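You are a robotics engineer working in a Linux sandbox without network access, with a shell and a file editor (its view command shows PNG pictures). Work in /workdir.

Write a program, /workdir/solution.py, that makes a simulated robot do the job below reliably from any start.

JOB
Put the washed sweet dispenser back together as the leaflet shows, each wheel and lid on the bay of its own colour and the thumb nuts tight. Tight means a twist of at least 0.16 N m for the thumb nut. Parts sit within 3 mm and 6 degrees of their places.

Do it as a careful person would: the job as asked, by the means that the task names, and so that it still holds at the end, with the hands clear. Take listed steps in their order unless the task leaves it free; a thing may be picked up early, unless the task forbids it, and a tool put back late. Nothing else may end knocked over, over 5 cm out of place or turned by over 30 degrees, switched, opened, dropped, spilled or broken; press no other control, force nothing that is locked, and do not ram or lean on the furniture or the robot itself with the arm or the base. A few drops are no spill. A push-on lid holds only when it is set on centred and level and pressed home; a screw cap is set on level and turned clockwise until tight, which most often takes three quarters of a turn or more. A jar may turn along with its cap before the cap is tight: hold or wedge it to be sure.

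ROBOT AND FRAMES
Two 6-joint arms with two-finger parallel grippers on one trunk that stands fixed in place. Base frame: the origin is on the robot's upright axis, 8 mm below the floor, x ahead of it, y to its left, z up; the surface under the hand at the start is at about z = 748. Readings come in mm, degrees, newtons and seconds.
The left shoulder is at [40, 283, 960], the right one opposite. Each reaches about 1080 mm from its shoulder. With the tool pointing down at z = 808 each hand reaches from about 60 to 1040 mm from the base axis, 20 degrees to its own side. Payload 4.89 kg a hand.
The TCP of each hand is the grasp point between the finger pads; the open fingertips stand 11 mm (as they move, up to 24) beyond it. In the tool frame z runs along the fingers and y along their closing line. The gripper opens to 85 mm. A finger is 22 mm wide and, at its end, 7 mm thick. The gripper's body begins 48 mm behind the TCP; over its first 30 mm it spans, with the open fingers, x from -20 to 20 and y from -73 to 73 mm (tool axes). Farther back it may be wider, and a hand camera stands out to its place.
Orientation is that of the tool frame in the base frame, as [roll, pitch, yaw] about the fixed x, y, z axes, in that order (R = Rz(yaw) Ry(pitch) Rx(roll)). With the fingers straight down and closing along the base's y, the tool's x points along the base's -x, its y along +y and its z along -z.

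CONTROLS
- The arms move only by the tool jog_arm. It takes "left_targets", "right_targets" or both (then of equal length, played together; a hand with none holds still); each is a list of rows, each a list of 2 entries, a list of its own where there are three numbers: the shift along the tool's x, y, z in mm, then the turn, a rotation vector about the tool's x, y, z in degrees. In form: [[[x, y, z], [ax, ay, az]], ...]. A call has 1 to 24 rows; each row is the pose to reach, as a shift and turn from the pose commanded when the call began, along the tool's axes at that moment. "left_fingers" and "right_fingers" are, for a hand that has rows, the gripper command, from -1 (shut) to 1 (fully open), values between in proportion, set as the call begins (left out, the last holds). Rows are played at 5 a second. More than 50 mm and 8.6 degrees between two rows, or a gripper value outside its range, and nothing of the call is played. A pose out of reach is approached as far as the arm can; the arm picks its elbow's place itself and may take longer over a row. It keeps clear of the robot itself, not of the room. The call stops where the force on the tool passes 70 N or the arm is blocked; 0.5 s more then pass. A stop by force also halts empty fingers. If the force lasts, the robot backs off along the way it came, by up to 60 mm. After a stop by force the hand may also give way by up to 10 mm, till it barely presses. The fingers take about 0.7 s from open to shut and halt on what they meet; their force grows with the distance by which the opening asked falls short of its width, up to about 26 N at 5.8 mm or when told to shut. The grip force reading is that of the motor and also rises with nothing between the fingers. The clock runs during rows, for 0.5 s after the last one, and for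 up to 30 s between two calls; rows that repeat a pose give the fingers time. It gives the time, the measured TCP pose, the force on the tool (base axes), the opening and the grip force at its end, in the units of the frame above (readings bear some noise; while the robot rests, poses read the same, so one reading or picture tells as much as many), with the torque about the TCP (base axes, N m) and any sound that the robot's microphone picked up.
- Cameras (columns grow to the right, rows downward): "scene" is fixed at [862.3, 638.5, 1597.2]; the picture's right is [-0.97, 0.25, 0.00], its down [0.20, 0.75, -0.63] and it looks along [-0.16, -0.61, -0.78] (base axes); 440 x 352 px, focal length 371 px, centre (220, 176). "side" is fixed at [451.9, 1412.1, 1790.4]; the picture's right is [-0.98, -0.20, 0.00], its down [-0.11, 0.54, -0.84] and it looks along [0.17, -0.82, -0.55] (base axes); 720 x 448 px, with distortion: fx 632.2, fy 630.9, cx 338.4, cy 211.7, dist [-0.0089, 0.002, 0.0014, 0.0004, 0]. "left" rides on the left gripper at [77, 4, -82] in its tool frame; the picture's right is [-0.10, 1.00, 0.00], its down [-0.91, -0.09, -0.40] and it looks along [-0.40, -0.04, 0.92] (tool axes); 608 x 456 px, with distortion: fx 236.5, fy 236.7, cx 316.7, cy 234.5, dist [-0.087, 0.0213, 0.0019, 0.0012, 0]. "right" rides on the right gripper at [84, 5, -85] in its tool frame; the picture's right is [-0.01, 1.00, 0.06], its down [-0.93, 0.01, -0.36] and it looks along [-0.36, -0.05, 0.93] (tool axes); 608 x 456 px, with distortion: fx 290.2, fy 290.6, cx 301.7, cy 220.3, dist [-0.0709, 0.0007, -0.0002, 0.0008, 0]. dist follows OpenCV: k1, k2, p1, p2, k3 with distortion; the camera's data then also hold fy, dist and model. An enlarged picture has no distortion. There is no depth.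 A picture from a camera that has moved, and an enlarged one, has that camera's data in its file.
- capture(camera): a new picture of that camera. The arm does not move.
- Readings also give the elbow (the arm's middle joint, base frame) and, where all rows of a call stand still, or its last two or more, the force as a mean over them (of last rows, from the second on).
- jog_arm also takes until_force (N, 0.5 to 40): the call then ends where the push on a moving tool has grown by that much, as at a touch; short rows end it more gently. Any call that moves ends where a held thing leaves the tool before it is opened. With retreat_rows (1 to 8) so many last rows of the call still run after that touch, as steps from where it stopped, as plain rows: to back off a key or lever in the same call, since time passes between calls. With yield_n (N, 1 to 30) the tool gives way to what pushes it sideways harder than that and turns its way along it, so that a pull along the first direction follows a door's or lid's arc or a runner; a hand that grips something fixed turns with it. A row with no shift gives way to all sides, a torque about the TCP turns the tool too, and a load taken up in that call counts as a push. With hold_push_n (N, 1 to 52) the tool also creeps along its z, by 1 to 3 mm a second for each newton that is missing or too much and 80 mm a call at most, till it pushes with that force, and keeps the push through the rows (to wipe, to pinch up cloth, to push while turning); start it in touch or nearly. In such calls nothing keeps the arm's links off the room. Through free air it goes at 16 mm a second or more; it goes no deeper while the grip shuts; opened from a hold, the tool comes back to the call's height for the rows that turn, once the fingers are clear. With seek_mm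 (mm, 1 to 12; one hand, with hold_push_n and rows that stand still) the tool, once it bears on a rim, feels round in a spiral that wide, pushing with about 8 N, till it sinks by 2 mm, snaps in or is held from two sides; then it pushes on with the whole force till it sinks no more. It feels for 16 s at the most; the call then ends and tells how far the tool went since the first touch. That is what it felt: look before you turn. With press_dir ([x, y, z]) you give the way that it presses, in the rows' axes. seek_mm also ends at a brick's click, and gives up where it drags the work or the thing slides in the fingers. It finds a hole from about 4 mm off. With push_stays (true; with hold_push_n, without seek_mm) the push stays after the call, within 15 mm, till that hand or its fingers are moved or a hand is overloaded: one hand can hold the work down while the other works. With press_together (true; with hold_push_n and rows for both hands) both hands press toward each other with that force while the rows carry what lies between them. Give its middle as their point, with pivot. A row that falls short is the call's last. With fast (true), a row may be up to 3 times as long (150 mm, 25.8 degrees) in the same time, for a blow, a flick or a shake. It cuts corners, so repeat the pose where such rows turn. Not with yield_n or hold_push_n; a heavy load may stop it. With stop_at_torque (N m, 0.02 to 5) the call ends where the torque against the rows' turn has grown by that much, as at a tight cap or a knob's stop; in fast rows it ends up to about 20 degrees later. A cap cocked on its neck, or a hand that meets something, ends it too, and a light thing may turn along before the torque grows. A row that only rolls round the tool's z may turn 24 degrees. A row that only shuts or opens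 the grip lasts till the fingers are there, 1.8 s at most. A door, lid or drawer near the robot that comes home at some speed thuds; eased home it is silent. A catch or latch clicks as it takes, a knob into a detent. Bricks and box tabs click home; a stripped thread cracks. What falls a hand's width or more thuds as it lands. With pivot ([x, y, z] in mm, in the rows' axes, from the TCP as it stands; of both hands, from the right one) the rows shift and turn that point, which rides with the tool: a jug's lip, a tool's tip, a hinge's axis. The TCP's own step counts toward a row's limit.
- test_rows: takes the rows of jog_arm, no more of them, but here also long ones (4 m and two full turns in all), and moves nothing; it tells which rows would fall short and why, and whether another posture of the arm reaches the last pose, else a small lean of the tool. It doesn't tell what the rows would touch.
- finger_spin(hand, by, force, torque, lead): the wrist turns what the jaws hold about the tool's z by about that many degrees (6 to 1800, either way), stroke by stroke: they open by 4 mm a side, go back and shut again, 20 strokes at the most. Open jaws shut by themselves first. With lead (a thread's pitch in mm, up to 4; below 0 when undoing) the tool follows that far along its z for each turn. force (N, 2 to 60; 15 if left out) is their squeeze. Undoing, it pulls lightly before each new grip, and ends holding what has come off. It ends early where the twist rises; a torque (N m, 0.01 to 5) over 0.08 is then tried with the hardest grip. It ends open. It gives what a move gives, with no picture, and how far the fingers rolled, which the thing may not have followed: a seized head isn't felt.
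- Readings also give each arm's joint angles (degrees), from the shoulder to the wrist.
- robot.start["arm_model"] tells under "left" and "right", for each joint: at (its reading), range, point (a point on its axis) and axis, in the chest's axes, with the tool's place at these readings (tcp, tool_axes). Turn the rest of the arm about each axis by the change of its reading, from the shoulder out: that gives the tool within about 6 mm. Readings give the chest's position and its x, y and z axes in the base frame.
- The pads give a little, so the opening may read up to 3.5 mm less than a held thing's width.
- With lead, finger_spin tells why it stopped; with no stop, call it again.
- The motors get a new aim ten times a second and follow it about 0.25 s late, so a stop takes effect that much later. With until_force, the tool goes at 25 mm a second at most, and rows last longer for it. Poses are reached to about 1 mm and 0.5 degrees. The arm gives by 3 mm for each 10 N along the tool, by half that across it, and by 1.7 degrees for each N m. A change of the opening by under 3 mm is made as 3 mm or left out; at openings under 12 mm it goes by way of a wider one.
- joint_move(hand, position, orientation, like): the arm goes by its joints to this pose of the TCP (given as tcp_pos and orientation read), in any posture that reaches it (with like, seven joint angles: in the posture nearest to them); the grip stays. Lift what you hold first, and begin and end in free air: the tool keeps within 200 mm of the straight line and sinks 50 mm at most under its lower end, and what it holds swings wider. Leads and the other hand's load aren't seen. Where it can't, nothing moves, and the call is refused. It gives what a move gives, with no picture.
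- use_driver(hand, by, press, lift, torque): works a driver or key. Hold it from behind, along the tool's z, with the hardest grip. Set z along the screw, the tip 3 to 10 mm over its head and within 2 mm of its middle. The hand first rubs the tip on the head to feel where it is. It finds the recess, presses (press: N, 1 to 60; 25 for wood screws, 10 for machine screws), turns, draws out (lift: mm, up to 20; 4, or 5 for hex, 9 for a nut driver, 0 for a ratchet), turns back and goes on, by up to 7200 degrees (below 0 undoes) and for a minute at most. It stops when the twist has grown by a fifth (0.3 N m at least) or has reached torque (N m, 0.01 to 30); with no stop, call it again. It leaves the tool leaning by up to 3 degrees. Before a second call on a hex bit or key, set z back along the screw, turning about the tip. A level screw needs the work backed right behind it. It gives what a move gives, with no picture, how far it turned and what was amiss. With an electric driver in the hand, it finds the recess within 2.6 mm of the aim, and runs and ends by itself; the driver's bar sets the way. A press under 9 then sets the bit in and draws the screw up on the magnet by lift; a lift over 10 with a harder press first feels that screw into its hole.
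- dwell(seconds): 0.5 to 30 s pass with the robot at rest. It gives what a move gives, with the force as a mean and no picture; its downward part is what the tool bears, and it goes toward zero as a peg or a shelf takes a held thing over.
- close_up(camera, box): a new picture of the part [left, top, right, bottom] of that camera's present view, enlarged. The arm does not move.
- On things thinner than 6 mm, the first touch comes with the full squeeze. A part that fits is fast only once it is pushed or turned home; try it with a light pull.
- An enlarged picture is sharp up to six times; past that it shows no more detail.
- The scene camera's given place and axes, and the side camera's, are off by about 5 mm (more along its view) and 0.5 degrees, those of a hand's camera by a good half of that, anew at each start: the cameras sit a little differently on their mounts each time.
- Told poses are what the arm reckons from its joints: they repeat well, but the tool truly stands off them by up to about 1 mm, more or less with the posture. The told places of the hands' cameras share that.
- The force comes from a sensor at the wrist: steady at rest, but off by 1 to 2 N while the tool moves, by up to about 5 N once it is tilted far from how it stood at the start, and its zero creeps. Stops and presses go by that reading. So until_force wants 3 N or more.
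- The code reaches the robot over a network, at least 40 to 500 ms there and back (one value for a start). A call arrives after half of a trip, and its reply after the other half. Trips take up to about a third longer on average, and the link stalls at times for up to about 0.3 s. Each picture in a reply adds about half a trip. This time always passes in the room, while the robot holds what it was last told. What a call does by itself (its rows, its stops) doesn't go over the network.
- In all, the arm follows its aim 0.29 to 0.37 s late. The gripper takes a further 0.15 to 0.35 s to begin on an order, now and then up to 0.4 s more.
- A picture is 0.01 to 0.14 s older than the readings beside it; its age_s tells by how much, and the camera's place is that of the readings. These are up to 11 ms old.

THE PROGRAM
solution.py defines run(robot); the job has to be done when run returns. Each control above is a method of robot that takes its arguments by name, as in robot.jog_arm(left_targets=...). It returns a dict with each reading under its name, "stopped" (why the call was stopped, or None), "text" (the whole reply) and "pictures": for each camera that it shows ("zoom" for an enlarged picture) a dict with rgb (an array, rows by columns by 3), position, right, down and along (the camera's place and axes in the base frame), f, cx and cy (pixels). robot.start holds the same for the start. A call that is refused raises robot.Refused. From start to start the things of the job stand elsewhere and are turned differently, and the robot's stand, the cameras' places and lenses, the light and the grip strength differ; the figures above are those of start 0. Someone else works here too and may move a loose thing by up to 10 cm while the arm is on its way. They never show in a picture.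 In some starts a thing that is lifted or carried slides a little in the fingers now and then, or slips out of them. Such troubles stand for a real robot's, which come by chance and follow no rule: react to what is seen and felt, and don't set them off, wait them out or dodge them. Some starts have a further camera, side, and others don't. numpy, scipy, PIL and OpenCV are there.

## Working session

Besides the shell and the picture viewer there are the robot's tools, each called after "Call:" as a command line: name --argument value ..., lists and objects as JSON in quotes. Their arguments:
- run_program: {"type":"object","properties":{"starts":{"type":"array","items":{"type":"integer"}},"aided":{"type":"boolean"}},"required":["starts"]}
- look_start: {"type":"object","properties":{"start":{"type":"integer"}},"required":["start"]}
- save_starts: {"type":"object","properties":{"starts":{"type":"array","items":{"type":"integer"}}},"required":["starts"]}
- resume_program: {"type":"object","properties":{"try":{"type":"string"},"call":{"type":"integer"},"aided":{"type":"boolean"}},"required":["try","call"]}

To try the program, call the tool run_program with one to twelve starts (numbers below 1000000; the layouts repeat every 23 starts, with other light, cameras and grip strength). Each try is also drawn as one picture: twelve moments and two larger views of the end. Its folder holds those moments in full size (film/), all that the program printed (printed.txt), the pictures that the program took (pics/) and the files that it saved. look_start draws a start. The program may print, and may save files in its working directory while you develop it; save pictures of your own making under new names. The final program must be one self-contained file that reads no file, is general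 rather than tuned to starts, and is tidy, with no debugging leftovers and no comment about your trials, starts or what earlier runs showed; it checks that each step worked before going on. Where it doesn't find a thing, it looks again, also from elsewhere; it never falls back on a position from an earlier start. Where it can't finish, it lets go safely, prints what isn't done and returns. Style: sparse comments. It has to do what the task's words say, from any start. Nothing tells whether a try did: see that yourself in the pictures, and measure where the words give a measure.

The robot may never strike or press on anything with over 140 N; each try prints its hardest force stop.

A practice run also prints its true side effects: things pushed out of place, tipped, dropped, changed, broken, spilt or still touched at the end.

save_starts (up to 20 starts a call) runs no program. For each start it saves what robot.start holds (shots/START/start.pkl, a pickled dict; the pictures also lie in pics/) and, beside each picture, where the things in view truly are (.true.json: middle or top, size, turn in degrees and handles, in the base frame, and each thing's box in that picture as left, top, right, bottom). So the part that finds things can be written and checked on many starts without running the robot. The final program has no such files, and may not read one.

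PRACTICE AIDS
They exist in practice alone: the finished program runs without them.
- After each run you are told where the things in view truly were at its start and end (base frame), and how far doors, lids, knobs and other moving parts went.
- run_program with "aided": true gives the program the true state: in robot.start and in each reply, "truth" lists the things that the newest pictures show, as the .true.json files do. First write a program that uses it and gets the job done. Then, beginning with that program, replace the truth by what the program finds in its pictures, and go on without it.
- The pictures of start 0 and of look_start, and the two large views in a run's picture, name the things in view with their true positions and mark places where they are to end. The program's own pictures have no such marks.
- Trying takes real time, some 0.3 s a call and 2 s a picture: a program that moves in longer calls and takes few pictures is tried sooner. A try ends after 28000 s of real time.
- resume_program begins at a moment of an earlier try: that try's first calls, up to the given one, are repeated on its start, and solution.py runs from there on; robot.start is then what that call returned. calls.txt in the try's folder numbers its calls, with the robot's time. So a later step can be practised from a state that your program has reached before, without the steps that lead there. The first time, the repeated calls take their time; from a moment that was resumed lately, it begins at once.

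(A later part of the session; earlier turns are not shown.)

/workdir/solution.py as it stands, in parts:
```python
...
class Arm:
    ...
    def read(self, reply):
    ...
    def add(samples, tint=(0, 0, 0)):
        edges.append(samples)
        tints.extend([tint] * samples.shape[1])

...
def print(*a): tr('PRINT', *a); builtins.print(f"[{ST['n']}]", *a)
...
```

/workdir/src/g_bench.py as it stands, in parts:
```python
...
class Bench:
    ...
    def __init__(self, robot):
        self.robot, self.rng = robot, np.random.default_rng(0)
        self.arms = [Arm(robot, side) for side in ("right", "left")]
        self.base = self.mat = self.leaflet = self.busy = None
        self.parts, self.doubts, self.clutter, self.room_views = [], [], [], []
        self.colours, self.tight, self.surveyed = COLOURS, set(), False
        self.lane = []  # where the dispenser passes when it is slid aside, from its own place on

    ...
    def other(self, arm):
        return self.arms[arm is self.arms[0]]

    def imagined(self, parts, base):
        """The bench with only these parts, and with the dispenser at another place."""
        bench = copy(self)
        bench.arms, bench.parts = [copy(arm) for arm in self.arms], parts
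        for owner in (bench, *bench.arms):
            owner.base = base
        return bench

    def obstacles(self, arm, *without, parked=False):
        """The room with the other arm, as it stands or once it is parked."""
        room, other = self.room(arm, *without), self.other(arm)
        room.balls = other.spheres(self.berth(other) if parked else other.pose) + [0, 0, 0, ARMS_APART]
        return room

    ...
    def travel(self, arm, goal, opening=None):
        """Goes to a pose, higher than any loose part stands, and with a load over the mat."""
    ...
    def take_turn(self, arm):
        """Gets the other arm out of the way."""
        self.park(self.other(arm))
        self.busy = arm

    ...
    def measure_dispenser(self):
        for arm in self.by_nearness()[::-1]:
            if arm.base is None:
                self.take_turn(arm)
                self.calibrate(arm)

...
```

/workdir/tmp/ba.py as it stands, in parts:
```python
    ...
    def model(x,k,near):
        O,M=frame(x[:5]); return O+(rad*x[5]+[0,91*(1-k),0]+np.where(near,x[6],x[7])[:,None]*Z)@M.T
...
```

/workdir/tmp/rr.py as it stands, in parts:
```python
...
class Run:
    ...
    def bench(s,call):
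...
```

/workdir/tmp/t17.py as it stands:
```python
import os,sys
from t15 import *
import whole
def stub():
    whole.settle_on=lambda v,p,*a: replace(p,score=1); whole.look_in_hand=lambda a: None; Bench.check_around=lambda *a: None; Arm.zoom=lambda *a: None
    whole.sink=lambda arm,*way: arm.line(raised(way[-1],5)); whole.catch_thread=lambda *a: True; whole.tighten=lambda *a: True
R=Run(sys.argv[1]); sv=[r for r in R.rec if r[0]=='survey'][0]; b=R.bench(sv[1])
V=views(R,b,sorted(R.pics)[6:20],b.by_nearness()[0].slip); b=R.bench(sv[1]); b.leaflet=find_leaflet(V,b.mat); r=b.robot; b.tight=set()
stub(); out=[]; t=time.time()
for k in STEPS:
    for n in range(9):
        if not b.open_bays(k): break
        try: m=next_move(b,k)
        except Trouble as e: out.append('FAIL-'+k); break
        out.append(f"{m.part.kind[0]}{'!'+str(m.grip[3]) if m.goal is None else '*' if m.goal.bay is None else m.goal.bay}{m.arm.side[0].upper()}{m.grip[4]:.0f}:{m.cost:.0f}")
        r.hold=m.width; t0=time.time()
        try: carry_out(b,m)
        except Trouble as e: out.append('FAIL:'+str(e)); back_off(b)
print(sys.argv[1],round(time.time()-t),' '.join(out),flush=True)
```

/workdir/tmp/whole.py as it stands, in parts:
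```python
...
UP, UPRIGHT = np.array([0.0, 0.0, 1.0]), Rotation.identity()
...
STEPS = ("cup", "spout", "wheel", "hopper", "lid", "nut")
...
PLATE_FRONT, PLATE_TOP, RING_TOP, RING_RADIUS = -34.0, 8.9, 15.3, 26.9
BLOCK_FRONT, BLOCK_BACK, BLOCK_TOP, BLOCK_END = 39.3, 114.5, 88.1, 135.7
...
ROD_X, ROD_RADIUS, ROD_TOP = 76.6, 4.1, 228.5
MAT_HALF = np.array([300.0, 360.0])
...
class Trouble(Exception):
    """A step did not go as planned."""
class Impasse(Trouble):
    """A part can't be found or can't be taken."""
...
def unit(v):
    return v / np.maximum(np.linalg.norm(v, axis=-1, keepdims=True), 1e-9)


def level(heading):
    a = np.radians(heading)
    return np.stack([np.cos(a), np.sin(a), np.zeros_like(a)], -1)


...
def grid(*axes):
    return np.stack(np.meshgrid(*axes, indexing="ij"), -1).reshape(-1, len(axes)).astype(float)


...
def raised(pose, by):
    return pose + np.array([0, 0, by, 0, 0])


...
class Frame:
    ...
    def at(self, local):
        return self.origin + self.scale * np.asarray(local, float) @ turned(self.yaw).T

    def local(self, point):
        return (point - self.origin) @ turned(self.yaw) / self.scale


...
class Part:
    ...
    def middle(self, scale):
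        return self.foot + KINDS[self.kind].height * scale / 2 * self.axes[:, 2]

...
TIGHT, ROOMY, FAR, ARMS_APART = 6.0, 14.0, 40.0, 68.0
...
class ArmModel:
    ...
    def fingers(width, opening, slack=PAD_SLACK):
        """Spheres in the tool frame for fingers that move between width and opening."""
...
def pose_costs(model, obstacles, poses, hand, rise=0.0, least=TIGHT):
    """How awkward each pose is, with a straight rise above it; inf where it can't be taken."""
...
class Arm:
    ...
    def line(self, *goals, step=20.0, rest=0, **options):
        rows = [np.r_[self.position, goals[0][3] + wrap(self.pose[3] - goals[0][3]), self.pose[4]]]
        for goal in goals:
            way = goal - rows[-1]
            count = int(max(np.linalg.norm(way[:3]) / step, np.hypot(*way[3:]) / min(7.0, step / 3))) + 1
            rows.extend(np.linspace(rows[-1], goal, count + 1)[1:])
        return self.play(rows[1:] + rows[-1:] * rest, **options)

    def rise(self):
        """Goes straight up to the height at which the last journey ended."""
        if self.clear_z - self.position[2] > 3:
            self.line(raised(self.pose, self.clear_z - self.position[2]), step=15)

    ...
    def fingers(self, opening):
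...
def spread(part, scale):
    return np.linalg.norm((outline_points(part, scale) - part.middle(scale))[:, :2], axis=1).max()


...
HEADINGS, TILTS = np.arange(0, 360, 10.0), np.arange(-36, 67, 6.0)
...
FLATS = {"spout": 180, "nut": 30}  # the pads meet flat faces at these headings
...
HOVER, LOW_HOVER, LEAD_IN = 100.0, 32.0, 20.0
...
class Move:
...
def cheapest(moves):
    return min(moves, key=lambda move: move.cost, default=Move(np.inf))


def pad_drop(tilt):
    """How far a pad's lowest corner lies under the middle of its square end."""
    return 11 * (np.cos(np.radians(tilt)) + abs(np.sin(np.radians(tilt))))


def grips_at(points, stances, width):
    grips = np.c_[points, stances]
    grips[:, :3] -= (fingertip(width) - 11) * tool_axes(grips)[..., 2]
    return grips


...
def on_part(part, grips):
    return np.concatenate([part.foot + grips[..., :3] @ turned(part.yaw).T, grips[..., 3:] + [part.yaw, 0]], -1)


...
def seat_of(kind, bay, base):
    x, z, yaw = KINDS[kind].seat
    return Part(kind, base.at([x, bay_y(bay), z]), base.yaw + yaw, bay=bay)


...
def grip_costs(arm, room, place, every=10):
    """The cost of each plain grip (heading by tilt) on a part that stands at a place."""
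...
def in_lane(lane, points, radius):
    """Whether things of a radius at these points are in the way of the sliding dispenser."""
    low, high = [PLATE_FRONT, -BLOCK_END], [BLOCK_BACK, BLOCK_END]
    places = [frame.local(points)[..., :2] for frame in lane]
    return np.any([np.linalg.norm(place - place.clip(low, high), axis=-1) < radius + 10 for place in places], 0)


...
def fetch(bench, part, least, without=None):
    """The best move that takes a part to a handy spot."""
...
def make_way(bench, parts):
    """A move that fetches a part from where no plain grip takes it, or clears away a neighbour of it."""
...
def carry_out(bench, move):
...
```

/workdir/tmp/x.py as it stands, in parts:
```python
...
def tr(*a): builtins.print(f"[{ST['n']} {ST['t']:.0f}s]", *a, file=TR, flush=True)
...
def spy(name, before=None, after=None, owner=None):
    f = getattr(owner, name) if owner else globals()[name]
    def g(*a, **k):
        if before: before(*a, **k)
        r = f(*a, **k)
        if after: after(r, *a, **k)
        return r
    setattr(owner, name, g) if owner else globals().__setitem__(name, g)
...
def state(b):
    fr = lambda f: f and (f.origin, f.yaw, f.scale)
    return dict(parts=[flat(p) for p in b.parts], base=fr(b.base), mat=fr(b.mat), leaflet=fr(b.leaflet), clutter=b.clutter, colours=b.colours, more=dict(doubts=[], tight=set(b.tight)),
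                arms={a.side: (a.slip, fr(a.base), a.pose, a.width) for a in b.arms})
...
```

```bash
cd /workdir; cp src/k_gather.py tmp/k_gather_040.py; cat > src/k_gather.py <<'EOF'
# ---------------------------------------------------------------- parts behind the dispenser

ROD_OPENING, ROD_LAG = 36.0, 5.0
SLIDES = (25.0, 40.0)  # how far from its own place the dispenser may be drawn


def shut_off(bench, part):
    """Whether no grip would take the part when its turn comes."""
    seated = [seat_of(kind, bay, bench.base) for kind, bay in product(STEPS[:STEPS.index(part.kind) + 1], range(3))]
    then = bench.imagined([part, *seated], bench.base)
    plain = (grip_costs(arm, then.obstacles(arm, parked=True), part, FLATS.get(part.kind, 30)) for arm in then.arms)
    return all(np.isinf(cost.min()) for cost in plain) and np.isinf(fetch(then, part, TIGHT).cost)


def reach_cost(bench, part, base, least=TIGHT):
    return fetch(bench.imagined([part], base), part, least).cost


def blockers(bench, lane):
    return [part for part in bench.parts if in_lane(lane, part.middle(bench.scale), spread(part, bench.scale))]


def bring_near(bench, part):
    for _ in range(5):
        if part in bench.parts:
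            carry_out(bench, make_way(bench, [part]))


def rod_grip(bench, lane):
    """The best grip low on the middle rod, against the dispenser's frame. A pad should push the rod along the lane."""
    stances, scale = grid(HEADINGS, TILTS), bench.scale
    width, hover = 2 * ROD_RADIUS * scale, (ROD_TOP - BLOCK_TOP) * scale + LEAD_IN
    grips = grips_at(scale * np.array([ROD_X, 0, BLOCK_TOP + 4]) + pad_drop(stances[:, 1:]) * UP, stances, width)
    by_friction = level(stances[:, 0]) @ unit(lane[0].local(lane[-1].origin))
    parts, moves = list(set(bench.parts) - set(blockers(bench, lane))), []
    for index, arm in enumerate(bench.arms):
        hand, cost = arm.model.hand(width, ROD_OPENING), (stances[:, 1] / 36) ** 2 + 20 * by_friction ** 2
        for frame in lane:
            then, poses = bench.imagined(parts, frame), on_part(Part("base", frame.origin, frame.yaw), grips)
            cost += pose_costs(arm.model, then.obstacles(then.arms[index], parked=True), poses, hand, hover) / 3
        moves.append(Move(cost.min(), arm, None, grips[np.argmin(cost)], width, ROD_OPENING, hover))
    return cheapest(moves)


def slide(bench, lane):
    """Draws the bare dispenser along a short lane, and finds it anew."""
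    bench.lane += lane
    for part in blockers(bench, lane):
        bring_near(bench, part)
    move, shift = rod_grip(bench, lane), lane[-1].origin - lane[0].origin
    if np.isinf(move.cost) or blockers(bench, lane):
        raise Impasse("the dispenser can't be slid")
    arm, base = move.arm, move.arm.base
    grip = on_part(Part("base", base.origin, base.yaw), move.grip)
    bench.take_turn(arm)
    bench.travel(arm, raised(grip, move.hover), move.opening)
    if not arm.line(grip, step=10, rest=2, until_force=6):
        raise Trouble("the fingers met something by the rod")
    calm = arm.force
    arm.fingers(0)
    if arm.width > move.width / 3:
        arm.line(grip + np.r_[shift + ROD_LAG * unit(shift), 0, 0], step=3, rest=2, until_force=35)
    for _ in range(6):
        if np.linalg.norm(arm.force - calm) > 3:
            arm.line(arm.pose + np.r_[0.2 * (arm.force - calm), 0, 0], step=3, rest=2)
    arm.fingers(move.opening)
    bench.base = replace(base, origin=np.r_[base.origin[:2] + arm.position[:2] - grip[:2], bench.table])
    arm.base = bench.other(arm).base = None
    arm.rise()
    bench.measure_dispenser()


def open_way(bench, part):
    """Slides the dispenser as little as it takes to let an arm past its rods. Pushed backwards, it would tip."""
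    def cost(lane):
        shift = lane[0].local(lane[-1].origin)
        corners = bench.mat.local(lane[-1].at(grid([PLATE_FRONT, BLOCK_BACK], [-BLOCK_END, BLOCK_END], [0])))
        if shift[0] > 2 or (abs(corners[:, :2]) > MAT_HALF - 30).any() or part in blockers(bench, lane):
            return np.inf
        effort = np.linalg.norm(shift) / 10 + 12 * len(blockers(bench, lane))
        return effort + reach_cost(bench, part, lane[-1]) + rod_grip(bench, lane).cost / 2

    home = (bench.lane or [bench.base])[0]
    ends = [np.r_[home.origin[:2], bench.table] + length * level(home.yaw + heading)
            for length, heading in product(SLIDES, np.arange(90, 271, 22.5))]
    lanes = [[replace(bench.base, origin=point) for point in np.linspace(bench.base.origin, end, 3)] for end in ends]
    costs = [cost(lane) for lane in lanes]
    if np.isinf(min(costs)):
        raise Impasse(f"a {part.kind} is out of reach")
    slide(bench, lanes[np.argmin(costs)])


def gather(bench):
    """While the dispenser is bare, fetches the parts to which it would bar the way."""
    for part in list(bench.parts) if all(part.bay is None for part in bench.parts) else ():
        if part in bench.parts and shut_off(bench, part):
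            with suppress(Impasse):
                for least in (TIGHT, TIGHT / 2):
                    if np.isinf(reach_cost(bench, part, bench.base, least)):
                        open_way(bench, part)
            with suppress(Impasse):
                bring_near(bench, part)


EOF
sed -i 's/        self.lane = \[\]  # where the dispenser passes when it is slid aside, from its own place on/        self.lane = []  # where the dispenser passes if it is slid aside, from its own place on/' src/g_bench.py
cat build.sh; cat tmp/rr.py | head -30; nproc; cat tmp/m2_?.txt | grep FAIL | cut -c1-150
```

```text
#!/bin/bash
# usage: build.sh [tail.py]
cd /workdir
if [ -n "$1" ]; then cat $(ls src/[a-y]_*.py) "$1" > solution.py; else cat src/[a-z]_*.py > solution.py; fi
python3 -m py_compile solution.py && wc -l solution.py
# offline access to a recorded run
from fake import *
import re,os
class Run:
    def __init__(s,name):
        s.dir=f'/workdir/runs/{name}'; s.n=int(name.split('start')[1]); s.rec=pickle.load(open(s.dir+'/rec.pkl','rb'))
        calls=[int(l.split()[0]) for l in open(s.dir+'/calls.txt') if 'close_up' in l]
        pics=sorted(glob.glob(s.dir+'/pics/*_zoom.png'),key=lambda f:int(os.path.basename(f).split('_')[0]))
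        s.pics=dict(zip(calls[-len(pics):],pics))
        st=[r[2] for r in s.rec if r[0]=='start']; s.start=st[0] if st else pickle.load(open(f'/workdir/shots/{s.n}/start.pkl','rb'))
        s.zooms={r[1]:r[2:] for r in s.rec if r[0]=='zoom'}
        s.w=[(int(m[1]),m[2],float(m[3])) for l in open(s.dir+'/trace.txt') if (m:=re.match(r'\[(\d+) \d+s\] +jog_arm (\w).* w ([\d.]+)',l))]
    def bench(s,call):
        S=[r for r in s.rec if r[0] in('move','survey') and r[1]<=call] or [r for r in s.rec if r[0]=='survey'][:1]; S=S[-1][2]
        r=Fake.__new__(Fake); r.start=s.start; r.r={k:v for k,v in s.start.items() if k!='pictures'}; r.t=r.calls=0
        b=Bench.__new__(Bench); b.robot,b.rng=r,np.random.default_rng(0); b.arms=[Arm(r,x) for x in('right','left')]
        b.parts=[Part(**p) for p in S['parts']]; b.clutter,b.colours,b.surveyed,b.busy,b.room_views=S['clutter'],S['colours'],True,None,[]
        b.base,b.mat,b.leaflet=(Frame(*S[k]) for k in('base','mat','leaflet')); b.lane=[]; b.__dict__.update(S.get('more',{}))
        for a in b.arms:
            a.slip,base,pose,w=S['arms'][a.side]; a.base=Frame(*base); s.put(a,pose,w)
        return b
    def put(s,a,pose,w):
        r=a.robot.r; r[a.side+'_tcp_pos']=pose[:3]; r[a.side+'_orientation']=Rotation.from_matrix(tool_axes(pose)).as_euler('xyz',degrees=True); r[a.side+'_width']=w; a.read(r)
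    def view(s,call,b=None):
        b=b or s.bench(call); f=s.pics[call]; p=json.load(open(f[:-3]+'json')); p['rgb']=cv2.imread(f)[...,::-1].copy()
        if call in s.zooms: side,pose,w=s.zooms[call][:3]; a=b.arms[side[0]=='l']
        else:
            _,side,w=[x for x in s.w if x[0]<call][-1]; a=b.arms[side=='l']
            K=('right','down','along'); ax=np.stack([p[k] for k in K],1)@np.stack([a.mount[k] for k in K],1).T
            pose=np.r_[p['position']-ax@a.eye,heading_of(ax[:,1])+90,np.degrees(np.arctan2(ax[2,0],-ax[2,2]))]
2
```

```bash
cd /workdir; ./build.sh; ls tmp/*.txt; grep -h -E "FAIL|SLIDE" tmp/m[2-9c]*.txt | cut -c1-170 | head -60
```

```text
2191 solution.py
tmp/hard.txt
tmp/m2_a.txt
tmp/m2_b.txt
tmp/m3a.txt
tmp/m3b.txt
tmp/mc_a.txt
tmp/mc_b.txt
tmp/o1.txt
tmp/o2.txt
tmp/p1.txt
tmp/p1_old.txt
tmp/p2.txt
tmp/p2_old.txt
tmp/pairs.txt
5:1 1085 FAIL spout [(1085, 46, 314)][837] w*R12:15 w*L-18:16 35s
5:13 1115 FAIL hopper [(1115, 179, 314)][857] 25s
4:1 1098 FAIL spout [(1098, 46, 314)][868] w*R18:16 w*L24:16 43s
18:0 1001 FAIL spout [(973, 65, -68)][749] 35s
9:2 940 s*R-6:8 FAIL wheel [(939, 56, -39)][868] 46s
4:3 1097 FAIL hopper [(1097, 64, 280)][928] 29s
4:16 1162 w*R30:16 h!L-54:18 FAIL hopper [(1162, 136, 284)][929] 33s
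8:5 1128 FAIL cup [(1128, 210, 234)][827] n*L-12:18 45s
```

```bash
cd /workdir/tmp; cat hard.txt; cat m3a.txt m3b.txt | cut -c1-170; grep -h FAIL mc_?.txt | cut -c1-150
```

```text
9:21/7
6:9/13
11:0/4
18:21/7
9:2/4
11:4/15
9:0/4
9:4/15
14:4/15
18:0/4
4:15/13
21:21/5
21:5/5
5:1/11
21:13/9
0:5/5
13:9/9
0:0 1005 26s
1:1 996 18s
2:2 963 39s
3:3 908 12s
4:4 1059 19s
5:5 1046 50s
6:6 983 32s
7:7 839 23s
8:8 997 21s
9:9 991 25s
10:10 960 25s
11:11 1053 26s
12:12 933 13s
13:13 1021 26s
14:14 967 22s
15:15 1020 27s
16:16 937 24s
17:17 1023 19s
18:18 985 21s
19:19 1000 19s
20:20 1002 31s
22:22 935 19s
5:1 1085 FAIL spout [(1085, 46, 314)][837] w*R12:15 w*L-18:16 35s
5:13 1115 FAIL hopper [(1115, 179, 314)][857] 25s
4:1 1098 FAIL spout [(1098, 46, 314)][868] w*R18:16 w*L24:16 43s
18:0 1001 FAIL spout [(973, 65, -68)][749] 35s
9:2 940 s*R-6:8 FAIL wheel [(939, 56, -39)][868] 46s
4:3 1097 FAIL hopper [(1097, 64, 280)][928] 29s
4:16 1162 w*R30:16 h!L-54:18 FAIL hopper [(1162, 136, 284)][929] 33s
8:5 1128 FAIL cup [(1128, 210, 234)][827] n*L-12:18 45s
```

```bash
cd /workdir/tmp; P=$(cut -d/ -f1 hard.txt); A=$(echo "$P" | head -9); B=$(echo "$P" | tail -8); (ONLY=1 python3 mc.py $A > h_a.txt 2>&1 &  ONLY=1 python3 mc.py $B > h_b.txt 2>&1; wait); cat h_a.txt h_b.txt | cut -c1-170
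```

```text
9:21 1027 SLIDE[-21, -21] (s!L-6:3) 52s
6:9 966 (l!R54:18) 16s
11:0 979 SLIDE[-42, 17] (h!R-24:0) (s!R27:4) 53s
18:21 982 SLIDE[-21, -21] (s!L-6:4) 54s
9:2 940 SLIDE[-33, -32] (w!R45:6) 57s
11:4 988 (n!L54:9) 17s
9:0 980 SLIDE[-42, 17] (h!R-21:0) (s!R27:4) 41s
9:4 1001 SLIDE[-11, -28] (n!L48:5) 32s
14:4 973 (n!L51:18) 16s
18:0 1001 SLIDE[-42, 17] (h!R-24:1) (s!R27:3) 45s
4:15 1168 SLIDE[-16, -42] (h!L-27:1) (l!L-45:9) 58s
21:21 1070 SLIDE[-17, 41] (h!R57:16W) 27s
21:5 1071 28s
5:1 1085 25s
21:13 1089 23s
0:5 1090 25s
13:9 1090 24s
```

```bash
cd /workdir; cat > tmp/b_slide.py <<'EOF'
spy('measure_dispenser', after=lambda r, b: tr('BASE', *[f'{a.base.origin} {a.base.yaw:.1f}' for a in b.arms]), owner=Bench)
spy('slide', lambda b, l: (REC.append(('move', ST['n'], state(b))), tr('SLIDE', b.base.origin, '->', l[-1].origin)))
def assemble(b):
    if any(r[0] == 'move' for r in REC): return
    for hs in ((180,), (90, 270), (135, 225)):
        lanes = [[replace(b.base, origin=p) for p in np.linspace(b.base.origin, b.base.origin + 25 * level(b.base.yaw + h), 3)] for h in hs]
        slide(b, min(lanes, key=lambda l: len(blockers(b, l))))
EOF
cat tmp/x_trace.py; cat tmp/x_trace.py tmp/b_slide.py > tmp/x.py; ./build.sh tmp/x.py
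```

```text
# ---- dev tracing
import time, re, pickle, traceback, builtins
np.set_printoptions(suppress=True, linewidth=200, precision=1)
YAW = "yaw"; TR = open('trace.txt', 'w'); ST = dict(n=0, t=0, truth=None, bench=None); REC = []
def tr(*a): builtins.print(f"[{ST['n']} {ST['t']:.0f}s]", *a, file=TR, flush=True)
def print(*a): tr('PRINT', *a); builtins.print(f"[{ST['n']}]", *a)
USUAL = ('time_s', 'tcp_pos', 'orientation', 'contact_force', 'mean force', 'wrist_torque', 'width', 'gripper_force', 'joint angles', 'elbow', 'chest', 'truth', 'picture', 'joints allow')
class Spy:
    def __init__(s, r): s.r, s.start, s.Refused = r, r.start, r.Refused
    def __getattr__(s, name):
        def call(**kw):
            ST['n'] += 1
            rep = getattr(s.r, name)(**kw); ST['t'] = rep.get('time_s', ST['t'])
            if rep.get('truth') and name == 'close_up': ST['truth'] = rep['truth']
            odd = [l for l in rep.get('text', '').split('\n') if l.strip() and not any(u in l.split(':')[0] for u in USUAL)]
            if name not in ('close_up', 'capture'):
                side = kw.get('hand') or ('left' if 'left_targets' in kw else 'right')
                if ST.get('strokes'): tr('   TW', side[0], round(rep[side + '_orientation'][2]), rep[side + '_wrist_torque'][2], np.array(rep[side + '_contact_force']), rep[side + '_width'], ' | '.join(odd)[:60])
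                elif odd or 'until_force' in kw or name != 'jog_arm' or side + '_fingers' in kw:
                    tr('  ', name, side[0], np.array(rep[side + '_tcp_pos']), 'F', np.array(rep[side + '_contact_force']), 'w', rep[side + '_width'], ' | '.join(odd)[:330])
            return rep
        return call
def near_truth(p, scale):
    T = ST['truth']
    if not T: return ''
    T = T['things'] if isinstance(T, dict) else T
    t = min(T, key=lambda t: np.linalg.norm(np.array(t['centre']) - p.middle(scale)))
    d = p.middle(scale) - t['centre']
    return f"err {d} tilt {t.get('tilt')} dyaw {wrap(p.yaw - t[YAW] - 90, 360 if p.fallen else 30):.1f}" if np.linalg.norm(d) < 25 else ''
def spy(name, before=None, after=None, owner=None):
    f = getattr(owner, name) if owner else globals()[name]
    def g(*a, **k):
        if before: before(*a, **k)
        r = f(*a, **k)
        if after: after(r, *a, **k)
        return r
    setattr(owner, name, g) if owner else globals().__setitem__(name, g)
def flat(p): return dict(kind=p.kind, foot=p.foot.copy(), yaw=p.yaw, colour=p.colour, score=p.score, bay=p.bay, lie=p.lie, astray=p.astray)
def state(b):
    fr = lambda f: f and (f.origin, f.yaw, f.scale)
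    return dict(parts=[flat(p) for p in b.parts], base=fr(b.base), mat=fr(b.mat), leaflet=fr(b.leaflet), clutter=b.clutter, colours=b.colours, more=dict(doubts=[], tight=set(b.tight)),
                arms={a.side: (a.slip, fr(a.base), a.pose, a.width) for a in b.arms})
def on_move(b, m):
    REC.append(('move', ST['n'], state(b)))
    tr(f"MOVE {m.part.kind} {m.part.colour} {m.part.foot} -> {m.goal and (m.goal.bay, m.goal.foot.round().tolist())} {m.arm.side} grip {m.grip} cost {m.cost:.0f}")
spy('carry_out', on_move)
def on_hand(r, view, part, scale, axes):
    REC.append(('hand', ST['n'], flat(part), flat(r), scale, axes, np.packbits(view.hidden), view.origin, view.axes))
    tr('  in hand', part.kind, f'{r.score:.2f}', (r.middle(scale) - part.middle(scale)) @ axes, Rotation.from_matrix(axes.T @ r.axes @ part.axes.T @ axes).as_rotvec(degrees=True), near_truth(r, scale))
spy('find_in_hand', after=on_hand)
def on_settle(r, view, part, scale, reach, *a):
    if reach > 3.5: tr('  seen', part.kind, f'{r.score:.2f}', r.foot - part.foot, near_truth(r, scale))
spy('settle_on', after=on_settle)
def on_lower(r, b, arm, goal, *a):
    h = arm.held(); tr('  down', goal.kind, (h.foot - goal.foot) @ turned(b.base.yaw))
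spy('lower', after=on_lower)
def on_survey(r, b, *a, **k):
    ST['bench'] = b; REC.append(('survey', ST['n'], state(b)))
    tr('SURVEY', len(b.parts), b.base, f'leaflet {b.leaflet.scale:.2f}', ' '.join(f"{p.kind[0]}{p.score:.2f}" for p in b.parts if p.bay is None))
spy('survey', after=on_survey, owner=Bench)
spy('zoom', after=lambda r, a, *k: REC.append(('zoom', ST['n'], a.side, a.pose.copy(), a.width)), owner=Arm)
spy('tighten_by_strokes', lambda *a: ST.update(strokes=1), lambda r, *a: (ST.update(strokes=0), tr('STROKES', r)))
plain_run = run
def run(robot):
    REC.append(('start', 0, {k: ({c: {a: b for a, b in p.items() if a != 'rgb'} for c, p in v.items()} if k == 'pictures' else v) for k, v in robot.start.items()}))
    try: (resumed if 'resumed' in globals() else plain_run)(Spy(robot))
    except Exception: print(traceback.format_exc()[-700:])
    finally:
        tr('cpu', time.process_time()); pickle.dump(REC, open('rec.pkl', 'wb')); b = ST['bench']
        if b: builtins.print('rods', [b.base.at([ROD_X, bay_y(i), 0])[:2].round().tolist() for i in range(3)], 'yaw', round(wrap(b.base.yaw - 90)), 'z', [round(seat_of(k, 0, b.base).middle(b.scale)[2]) for k in STEPS])
def on_exam(r, b, arm, spot, kinds):
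    REC.append(('exam', ST['n'], spot, kinds, ST['truth']))
    tr('  EXAM', spot, kinds, [(p.kind, round(tip_of(p.lie)), round(p.yaw), f'{p.score:.2f}', near_truth(p, b.scale)) for p in r])
spy('examine', after=on_exam, owner=Bench)
def on_astray(r, views, kind, scale, *a):
    b = ST['bench']; REC.append(('astray', ST['n'], kind, flat(r), state(b), ST['truth']))
    tr('  ASTRAY', kind, f'{r.score:.2f}', b.base.local(r.middle(scale)), 'tilt', round(np.degrees(np.arccos(r.axes[2, 2]))), near_truth(r, scale))
spy('find_astray', after=on_astray)
2278 solution.py
```

Call:
run_program --starts '[21,9,18]' --aided true

```text
start 21: the program ran to its end; ended at 350 s after 125 calls; force stops 0; side effects: none; picture: runs/041_start21/film.png
truly, at the start (base frame, mm): catch cup middle [723.0, -562.0, 759.0], turned 124.0 degrees; spout middle [608.0, -172.0, 758.0], turned -139.0 degrees; portion wheel middle [711.0, -477.0, 750.0], turned 157.0 degrees; hopper middle [896.0, -119.0, 784.0], turned -82.0 degrees; hopper lid middle [813.0, -577.0, 753.0], turned 104.0 degrees; catch cup middle [744.0, -27.0, 759.0], turned -169.0 degrees; spout middle [580.0, -235.0, 758.0], turned -105.0 degrees; portion wheel middle [633.0, -545.0, 750.0], turned 151.0 degrees; hopper middle [807.0, -470.0, 784.0], turned -48.0 degrees; hopper lid middle [681.0, -3.0, 753.0], turned 164.0 degrees; catch cup middle [588.0, -323.0, 759.0], turned -27.0 degrees; spout middle [848.0, -345.0, 758.0], turned -161.0 degrees; portion wheel middle [644.0, -87.0, 750.0], turned -174.0 degrees; hopper middle [1085.0, -116.0, 784.0], turned 161.0 degrees; hopper lid middle [889.0, -34.0, 753.0], turned -4.0 degrees; thumb nut middle [883.0, -279.0, 749.0], turned -58.0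 degrees
truly, at the end (base frame, mm): catch cup middle [723.0, -562.0, 759.0], turned 124.0 degrees; spout middle [608.0, -172.0, 758.0], turned -139.0 degrees; portion wheel middle [711.0, -477.0, 750.0], turned 157.0 degrees; hopper middle [896.0, -119.0, 784.0], turned -82.0 degrees; hopper lid middle [813.0, -577.0, 753.0], turned 104.0 degrees; catch cup middle [744.0, -27.0, 759.0], turned -169.0 degrees; spout middle [580.0, -235.0, 758.0], turned -105.0 degrees; portion wheel middle [633.0, -545.0, 750.0], turned 151.0 degrees; hopper middle [807.0, -470.0, 784.0], turned -48.0 degrees; hopper lid middle [681.0, -3.0, 753.0], turned 164.0 degrees; catch cup middle [588.0, -323.0, 759.0], turned -27.0 degrees; spout middle [848.0, -345.0, 758.0], turned -161.0 degrees; portion wheel middle [644.0, -87.0, 750.0], turned -174.0 degrees; hopper middle [544.0, -443.0, 784.0], turned 162.0 degrees; hopper lid middle [889.0, -34.0, 753.0], turned -4.0 degrees; thumb nut middle [883.0, -279.0, 749.0], turned -58.0 degrees
[125] Not done: cup of the red bay, cup of the yellow bay, cup of the green bay, spout of the red bay, spout of the yellow bay, spout of the green bay, wheel of the red bay, wheel of the yellow bay, wheel of the green bay, hopper of the red bay, hopper of the yellow bay, hopper of the green bay, lid of the red bay, lid of the yellow bay, lid of the green bay, nut of the red bay, nut of the yellow bay, nut of the green bay.
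rods [[795.0, -153.0], [772.0, -235.0], [748.0, -318.0]] yaw -106 z [767, 807, 835, 887, 934, 954]

start 9: the program ran to its end; ended at 533 s after 185 calls; force stops 0; side effects: none; picture: runs/041_start9/film.png
truly, at the start (base frame, mm): catch cup middle [863.0, -190.0, 760.0], turned 9.0 degrees; spout middle [633.0, -119.0, 759.0], turned 61.0 degrees; portion wheel middle [944.0, 110.0, 752.0], turned -44.0 degrees; hopper middle [633.0, 278.0, 787.0], turned 99.0 degrees; hopper lid middle [933.0, 239.0, 754.0], turned -112.0 degrees; catch cup middle [722.0, -99.0, 760.0], turned -162.0 degrees; spout middle [635.0, 132.0, 759.0], turned -58.0 degrees; portion wheel middle [800.0, 497.0, 752.0], turned 8.0 degrees; hopper middle [979.0, -49.0, 787.0], turned -180.0 degrees; hopper lid middle [901.0, 361.0, 754.0], turned -165.0 degrees; catch cup middle [614.0, 196.0, 760.0], turned -12.0 degrees; spout middle [637.0, 63.0, 759.0], turned -84.0 degrees; portion wheel middle [807.0, -53.0, 752.0], turned -143.0 degrees; hopper middle [622.0, 407.0, 787.0], turned -5.0 degrees; hopper lid middle [979.0, -165.0, 754.0], turned 174.0 degrees; thumb nut middle [779.0, 429.0, 751.0], turned -133.0 degrees
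truly, at the end (base frame, mm): catch cup middle [863.0, -190.0, 760.0], turned 9.0 degrees; spout middle [633.0, -119.0, 759.0], turned 61.0 degrees; portion wheel middle [944.0, 110.0, 752.0], turned -44.0 degrees; hopper middle [633.0, 278.0, 787.0], turned 99.0 degrees; hopper lid middle [933.0, 239.0, 754.0], turned -112.0 degrees; catch cup middle [722.0, -99.0, 760.0], turned -162.0 degrees; spout middle [635.0, 132.0, 759.0], turned -58.0 degrees; portion wheel middle [800.0, 497.0, 752.0], turned 8.0 degrees; hopper middle [979.0, -49.0, 787.0], turned -180.0 degrees; hopper lid middle [901.0, 361.0, 754.0], turned -165.0 degrees; catch cup middle [614.0, 196.0, 760.0], turned -12.0 degrees; spout middle [637.0, 63.0, 759.0], turned -84.0 degrees; portion wheel middle [807.0, -53.0, 752.0], turned -143.0 degrees; hopper middle [622.0, 407.0, 787.0], turned -5.0 degrees; hopper lid middle [979.0, -165.0, 754.0], turned 174.0 degrees; thumb nut middle [779.0, 429.0, 751.0], turned -133.0 degrees
[185] Not done: cup of the red bay, cup of the yellow bay, cup of the green bay, spout of the red bay, spout of the yellow bay, spout of the green bay, wheel of the red bay, wheel of the yellow bay, wheel of the green bay, hopper of the red bay, hopper of the yellow bay, hopper of the green bay, lid of the red bay, lid of the yellow bay, lid of the green bay, nut of the red bay, nut of the yellow bay, nut of the green bay.
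rods [[783.0, 223.0], [794.0, 135.0], [805.0, 48.0]] yaw -83 z [769, 811, 839, 892, 941, 962]

start 18: the program ran to its end; ended at 583 s after 211 calls; force stops 0; side effects: none; picture: runs/041_start18/film.png
truly, at the start (base frame, mm): catch cup middle [615.0, 47.0, 766.0], turned -65.0 degrees; spout middle [670.0, 349.0, 765.0], turned -2.0 degrees; portion wheel middle [966.0, 65.0, 758.0], turned -66.0 degrees; hopper middle [841.0, 317.0, 790.0], turned -172.0 degrees; hopper lid middle [617.0, 298.0, 761.0], turned -35.0 degrees; catch cup middle [890.0, -207.0, 766.0], turned -91.0 degrees; spout middle [672.0, 31.0, 765.0], turned -79.0 degrees; portion wheel middle [739.0, 300.0, 758.0], turned -169.0 degrees; hopper middle [998.0, -126.0, 790.0], turned 110.0 degrees; hopper lid middle [857.0, -150.0, 761.0], turned -136.0 degrees; catch cup middle [701.0, -228.0, 766.0], turned 167.0 degrees; spout middle [708.0, -155.0, 765.0], turned -99.0 degrees; portion wheel middle [637.0, 191.0, 758.0], turned 177.0 degrees; hopper middle [952.0, 347.0, 790.0], turned 171.0 degrees; hopper lid middle [651.0, 112.0, 761.0], turned 173.0 degrees; thumb nut middle [628.0, -2.0, 757.0], turned 25.0 degrees
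truly, at the end (base frame, mm): catch cup middle [615.0, 47.0, 766.0], turned -65.0 degrees; spout middle [670.0, 349.0, 765.0], turned -2.0 degrees; portion wheel middle [966.0, 65.0, 758.0], turned -66.0 degrees; hopper middle [841.0, 317.0, 790.0], turned -172.0 degrees; hopper lid middle [617.0, 298.0, 761.0], turned -35.0 degrees; catch cup middle [890.0, -207.0, 766.0], turned -91.0 degrees; spout middle [785.0, -204.0, 765.0], turned -80.0 degrees; portion wheel middle [739.0, 300.0, 758.0], turned -169.0 degrees; hopper middle [998.0, -126.0, 790.0], turned 110.0 degrees; hopper lid middle [857.0, -150.0, 761.0], turned -136.0 degrees; catch cup middle [701.0, -228.0, 766.0], turned 167.0 degrees; spout middle [708.0, -155.0, 765.0], turned -99.0 degrees; portion wheel middle [637.0, 191.0, 758.0], turned 177.0 degrees; hopper middle [952.0, 347.0, 790.0], turned 171.0 degrees; hopper lid middle [772.0, -105.0, 761.0], turned 172.0 degrees; thumb nut middle [628.0, -2.0, 757.0], turned 25.0 degrees
[211] Not done: cup of the red bay, cup of the yellow bay, cup of the green bay, spout of the red bay, spout of the yellow bay, spout of the green bay, wheel of the red bay, wheel of the yellow bay, wheel of the green bay, hopper of the red bay, hopper of the yellow bay, hopper of the green bay, lid of the red bay, lid of the yellow bay, lid of the green bay, nut of the red bay, nut of the yellow bay, nut of the green bay.
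rods [[772.0, 152.0], [783.0, 73.0], [794.0, -6.0]] yaw -82 z [774, 812, 838, 886, 930, 949]
```

```bash
cd /workdir; for s in 21 9 18; do echo == $s; awk '/SLIDE/{f=1} /MOVE/{f=0} /BASE/{print; f=0} f' runs/041_start$s/trace.txt | cut -c1-130; done
```

```text
== 21
[36 89s] BASE [ 709.1 -251.2  741.4] 343.1 [ 709.5 -251.8  741.8] 343.2
[52 117s] SLIDE [ 709.1 -251.2  741.4] -> [ 705.2 -211.4  741.4]
[55 156s]    jog_arm l [ 359.8  546.  1211.4] F [0.5 0.5 0.1] w 35.9 
[56 162s]    jog_arm l [ 640.7  -11.9 1072.5] F [-1.1  1.6  0. ] w 35.9 
[57 166s]    jog_arm l [ 768.4 -273.9 1007.4] F [-0.8  2.9 -0.5] w 35.9 
[58 173s]    jog_arm l [ 768.  -273.6  852.6] F [-0.7  2.6 -0.2] w 35.9 
[59 175s]    jog_arm l [ 768.  -272.8  852.6] F [-2.2  5.3 -0.7] w 8.0 
[61 180s]    jog_arm l [ 761.6 -235.9  852.5] F [  0.8 -14.8  -0.7] w 8.0 
[65 186s]    jog_arm l [ 762.5 -234.4  853.3] F [-0.8  2.3 -1.4] w 36.5 
[95 262s] BASE [ 701.4 -215.9  741.3] 344.4 [ 701.4 -216.1  742.3] 344.4
== 9
[35 85s] BASE [760.  123.7 742.6] 7.0 [759.7 123.8 742.3] 7.0
[51 112s] SLIDE [759.7 123.8 742.3] -> [734.9 120.7 742.3]
[52 143s]    jog_arm l [ 874.4  -58.6 1098.1] F [-1.   0.3  0. ] w 35.6 
[53 146s]    jog_arm l [ 831.2  136.6 1017.1] F [-0.6 -1.   0.5] w 35.6 
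[54 153s]    jog_arm l [830.9 136.6 859.4] F [-0.4  0.1 -0.7] w 35.6 
[55 155s]    jog_arm l [830.5 136.2 859.4] F [-1.7 -1.8 -0.5] w 8.5 
[57 160s]    jog_arm l [805.3 136.3 859.4] F [15.   4.5 -0.8] w 8.5 
[61 166s]    jog_arm l [805.3 135.7 859.4] F [-0.5  0.1 -0.6] w 36.0 
[93 254s] BASE [737.2 121.6 742.8] 7.5 [737.2 121.9 742.2] 7.5
[93 254s] SLIDE [737.2 121.9 742.2] -> [734.  146.7 742.2]
[95 264s]    jog_arm r [ 359.8 -546.5 1214.1] F [-0.1  0.4  0. ] w 36.4 
[96 270s]    jog_arm r [ 660.2  -85.8 1076.5] F [ 1.   1.1 -0.6] w 36.4 
[97 273s]    jog_arm r [ 800.5  131.2 1014.4] F [-1.1  0.5  0. ] w 36.4 
[98 281s]    jog_arm r [800.3 131.9 855.9] F [-1.5  0.6  1. ] w 36.4 
[99 283s]    jog_arm r [800.3 131.7 855.9] F [-1.5 -0.3  0.6] w 7.9 
[101 287s]    jog_arm r [800.4 152.9 855.4] F [  0.7 -19.7   0.1] w 7.9 
[106 295s]    jog_arm r [799.7 153.9 855.4] F [-0.4  0.2  0. ] w 36.0 
[138 389s] BASE [736.7 142.1 742.6] 7.9 [736.7 142.1 742.4] 8.0
[138 389s] SLIDE [736.7 142.1 742.4] -> [721.7 122.2 742.4]
[141 405s]    jog_arm r [ 694.1  -17.1 1060.5] F [ 0.   0.6 -0.8] w 36.0 
[142 408s]    jog_arm r [ 801.2  156.  1013.8] F [-0.9  0.8  0.1] w 36.0 
[143 416s]    jog_arm r [801.5 156.6 856.1] F [-0.4  1.  -0.1] w 36.0 
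[144 418s]    jog_arm r [801.4 155.9 856.1] F [-2.4 -1.1 -0.2] w 7.9 
[146 422s]    jog_arm r [784.5 138.8 855.8] F [ 9.6 16.  -0.4] w 7.9 
[149 427s]    jog_arm r [785.1 137.  855.9] F [-0.6  0.9  0.2] w 36.0 
[183 523s] BASE [720.2 125.8 742.7] 7.2 [719.8 126.  742.6] 7.2
== 18
[33 80s] BASE [760.7  64.8 749.8] 8.5 [760.1  64.1 750.8] 8.6
[49 106s] SLIDE [760.1  64.1 750.8] -> [735.4  60.4 750.8]
[52 141s]    jog_arm r [ 360.8 -546.2 1219.4] F [ 0.2 -0.2  0. ] w 36.4 
[53 147s]    jog_arm r [ 799.5   33.2 1013.9] F [-0.4  0.2 -0.6] w 36.4 
[54 150s]    jog_arm r [ 825.2   70.7 1002.7] F [-0.5 -0.4 -0.1] w 36.4 
[55 157s]    jog_arm r [825.   70.3 858.3] F [-0.5 -0.1 -0.4] w 36.4 
[56 159s]    jog_arm r [824.6  70.6 858.3] F [-1.4  0.9  0.2] w 7.6 
[58 163s]    jog_arm r [800.2  64.4 858.1] F [11.9  1.1 -0.6] w 7.6 
[61 167s]    jog_arm r [800.1  65.7 858.1] F [ 0.1 -0.2 -0.7] w 36.0 
[90 244s] BASE [736.8  59.9 750.2] 8.4 [736.1  59.3 750.8] 8.4
[90 244s] SLIDE [736.1  59.3 750.8] -> [732.5  84.  750.8]
[91 248s]    jog_arm l [563.6 227.  947.1] F [-0.5  1.7 -1.1] w 36.4 
[92 254s]    jog_arm l [671.  153.4 972. ] F [-2.1  0.1  0.7] w 36.4 
[93 260s]    jog_arm l [776.3  81.9 998.8] F [ 1.5 -1.5  0.2] w 36.4 
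[94 262s]    jog_arm l [ 796.9   68.5 1003.9] F [ 1.2 -0.7 -0.2] w 36.4 
[95 269s]    jog_arm l [796.1  67.3 858.7] F [ 1.1 -0.8  0.4] w 36.4 
[96 271s]    jog_arm l [796.   67.6 858.6] F [ 0.8  0.8 -0.2] w 7.6 
[98 275s]    jog_arm l [791.9  92.6 858.2] F [  2.3 -14.2   0. ] w 7.6 
[102 281s]    jog_arm l [792.1  92.5 858.6] F [ 1.6 -1.1 -0.5] w 36.0 
[133 366s] BASE [732.5  83.2 750.2] 9.1 [732.   82.6 750.5] 9.1
[133 366s] SLIDE [732.   82.6 750.5] -> [717.3  62.4 750.5]
[209 575s] BASE [716.5  63.5 750.1] 8.2 [715.8  63.1 750.6] 8.2
```

```bash
cd /workdir; ./build.sh; awk 'length>120{print FILENAME": "FNR}' solution.py; python3 -m pyflakes solution.py 2>&1 | head; python3 - <<'EOF'
import re,ast
s=open('/workdir/solution.py').read(); t=ast.parse(s)
names=set()
for n in ast.walk(t):
    if isinstance(n,(ast.FunctionDef,ast.ClassDef)): names.add(n.name)
for n in t.body:
    if isinstance(n,ast.Assign):
        for x in ast.walk(n.targets[0]):
            if isinstance(x,ast.Name): names.add(x.id)
    if isinstance(n,(ast.Import,ast.ImportFrom)):
        for a in n.names: names.add(a.asname or a.name)
print([n for n in names if len(re.findall(r'\b'+n+r'\b',s))<2])
EOF
cat tmp/planall.sh; timeout 570 bash tmp/planall.sh | cut -c1-200
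```

```text
2191 solution.py
python3.13: No module named pyflakes
[]
cd /workdir/tmp
for r in 020_start5 020_start14 020_start1 020_start0 020_start7 020_start13 020_start3 024_start2 024_start4 025_start121; do python3 t17.py $r 2>&1 | tail -1; done > p1.txt &
for r in 025_start123 025_start124 025_start127 025_start130 026_start131 026_start132 026_start133 026_start134 026_start125 026_start126; do python3 t17.py $r 2>&1 | tail -1; done > p2.txt; wait; cat p1.txt p2.txt | sed -E 's/ [cshl][0-2][LR]-?[0-9]+:[0-9]( |$)/\1/g; s/ [cshl][0-2][LR]-?[0-9]+:[0-9]( |$)/\1/g'
020_start5 58 h!200.0R-12:0 c!160.0R-42:18 s*L-12:9 w2R30:8 w1R30:9 w0R30:14 l0L-6:3 n0R0:6 n2L0:6 n*L-12:11 n1L0:6
020_start14 58 s2L-12:7 s!345.0L-24:9 w2R60:14 w1R54:13 w0R54:15 l2R6:2 n2R0:6 n0L0:6 n1L-12:26
020_start1 49 s0R-12:6 s!85.0R12:2 w2L54:10 w*R6:15 w0L54:11 w*R30:16 w1L54:11 l2R6:2 n0R0:6 n2R0:6 n1R0:11
020_start0 81 s1L-12:6 s!350.0R6:7 w2L54:12 w1R54:13 w0R54:21 l1R-6:2 n2R0:6 n1R-18:26 n0L-18:26
020_start7 33 s1R-12:7 w1R54:15 w2R54:16 w0R54:23 l1R6:2 n2R0:6 n1R0:6 n0R0:6
020_start13 34 s2R-12:7 w2R30:8 w0R30:8 w1R30:11 l0R-6:2 n2L0:6 n0R0:6 n1R0:6
020_start3 35 s2R-12:6 w2R54:11 w0R54:14 w1R54:12 l0R-6:2 n0R0:6 n2R0:9 n*R12:12 n1R0:6
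024_start2 39 s2L-12:6 w0L54:10 w2R60:13 w1R54:17 l2R6:2 n2L0:6 n0L0:6 n1L0:6
024_start4 45 s2L-12:7 w0L30:8 w2L30:9 w1L30:12 h0L60:22 n2R0:6 n1R0:11 n0L-18:26
025_start121 32 s0R-12:6 w0L30:9 w1L30:10 w2R54:11 l2R-6:2 n0R0:6 n2R0:6 n1R0:7
025_start123 36 s0R-12:7 s1L-12:11 w2L30:9 w0L30:9 w1R30:11 l1L-18:3 n1R0:6 n2R0:6 n0R-12:26
025_start124 39 s1R-12:6 w2R54:12 w*L48:22 w0L54:12 w*L12:17 w1R54:13 l1L-6:2 n0L0:6 n1L0:6 n2L0:16
025_start127 43 s2L-12:6 w1L30:10 w2L30:12 w0L30:13 l0L6:2 n1L0:6 n2L0:6 n0L0:6
025_start130 39 s0L-12:7 s1L-12:12 w1L30:8 w0L30:8 w2L36:14 l2L-6:3 n0L0:6 n2L0:7 n1R0:7
026_start131 44 s2R-12:6 w0L54:11 w1L54:13 w*R12:15 w2R54:11 l0R-6:2 n1R0:6 n0R0:6 n*R-12:12 n2R0:6
026_start132 46 s0L-12:6 s1L-12:11 w2L54:11 w1L48:15 w*R12:14 w0L54:11 l0L-6:2 n1L0:6 n2L0:6 n0L0:7
026_start133 47 s0R-18:8 w2L30:8 w1L30:10 w0L42:10 l2R-12:3 n0L0:7 n1L0:7 n2L-12:26
026_start134 40 s1R-12:7 w0L30:8 w2L30:8 w*R-18:15 w1L30:9 l0L-12:3 n1L0:6 n2L0:7 n0R0:8
026_start125 37 s1R-12:9 s2R-12:10 w0L30:9 w2R30:9 w1L30:11 l2R-6:3 n1L0:6 n0L0:6 n2L0:6
026_start126 42 s2L-12:8 s*R-12:10 w2R30:9 w0L30:9 w1L30:12 l0L-6:3 n0L0:7 n2R0:11 n*R-12:12 n1L0:7
```

```bash
cd /workdir; rm -rf tmp/src_042; cp -r src tmp/src_042
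```

```text
(no output)
```

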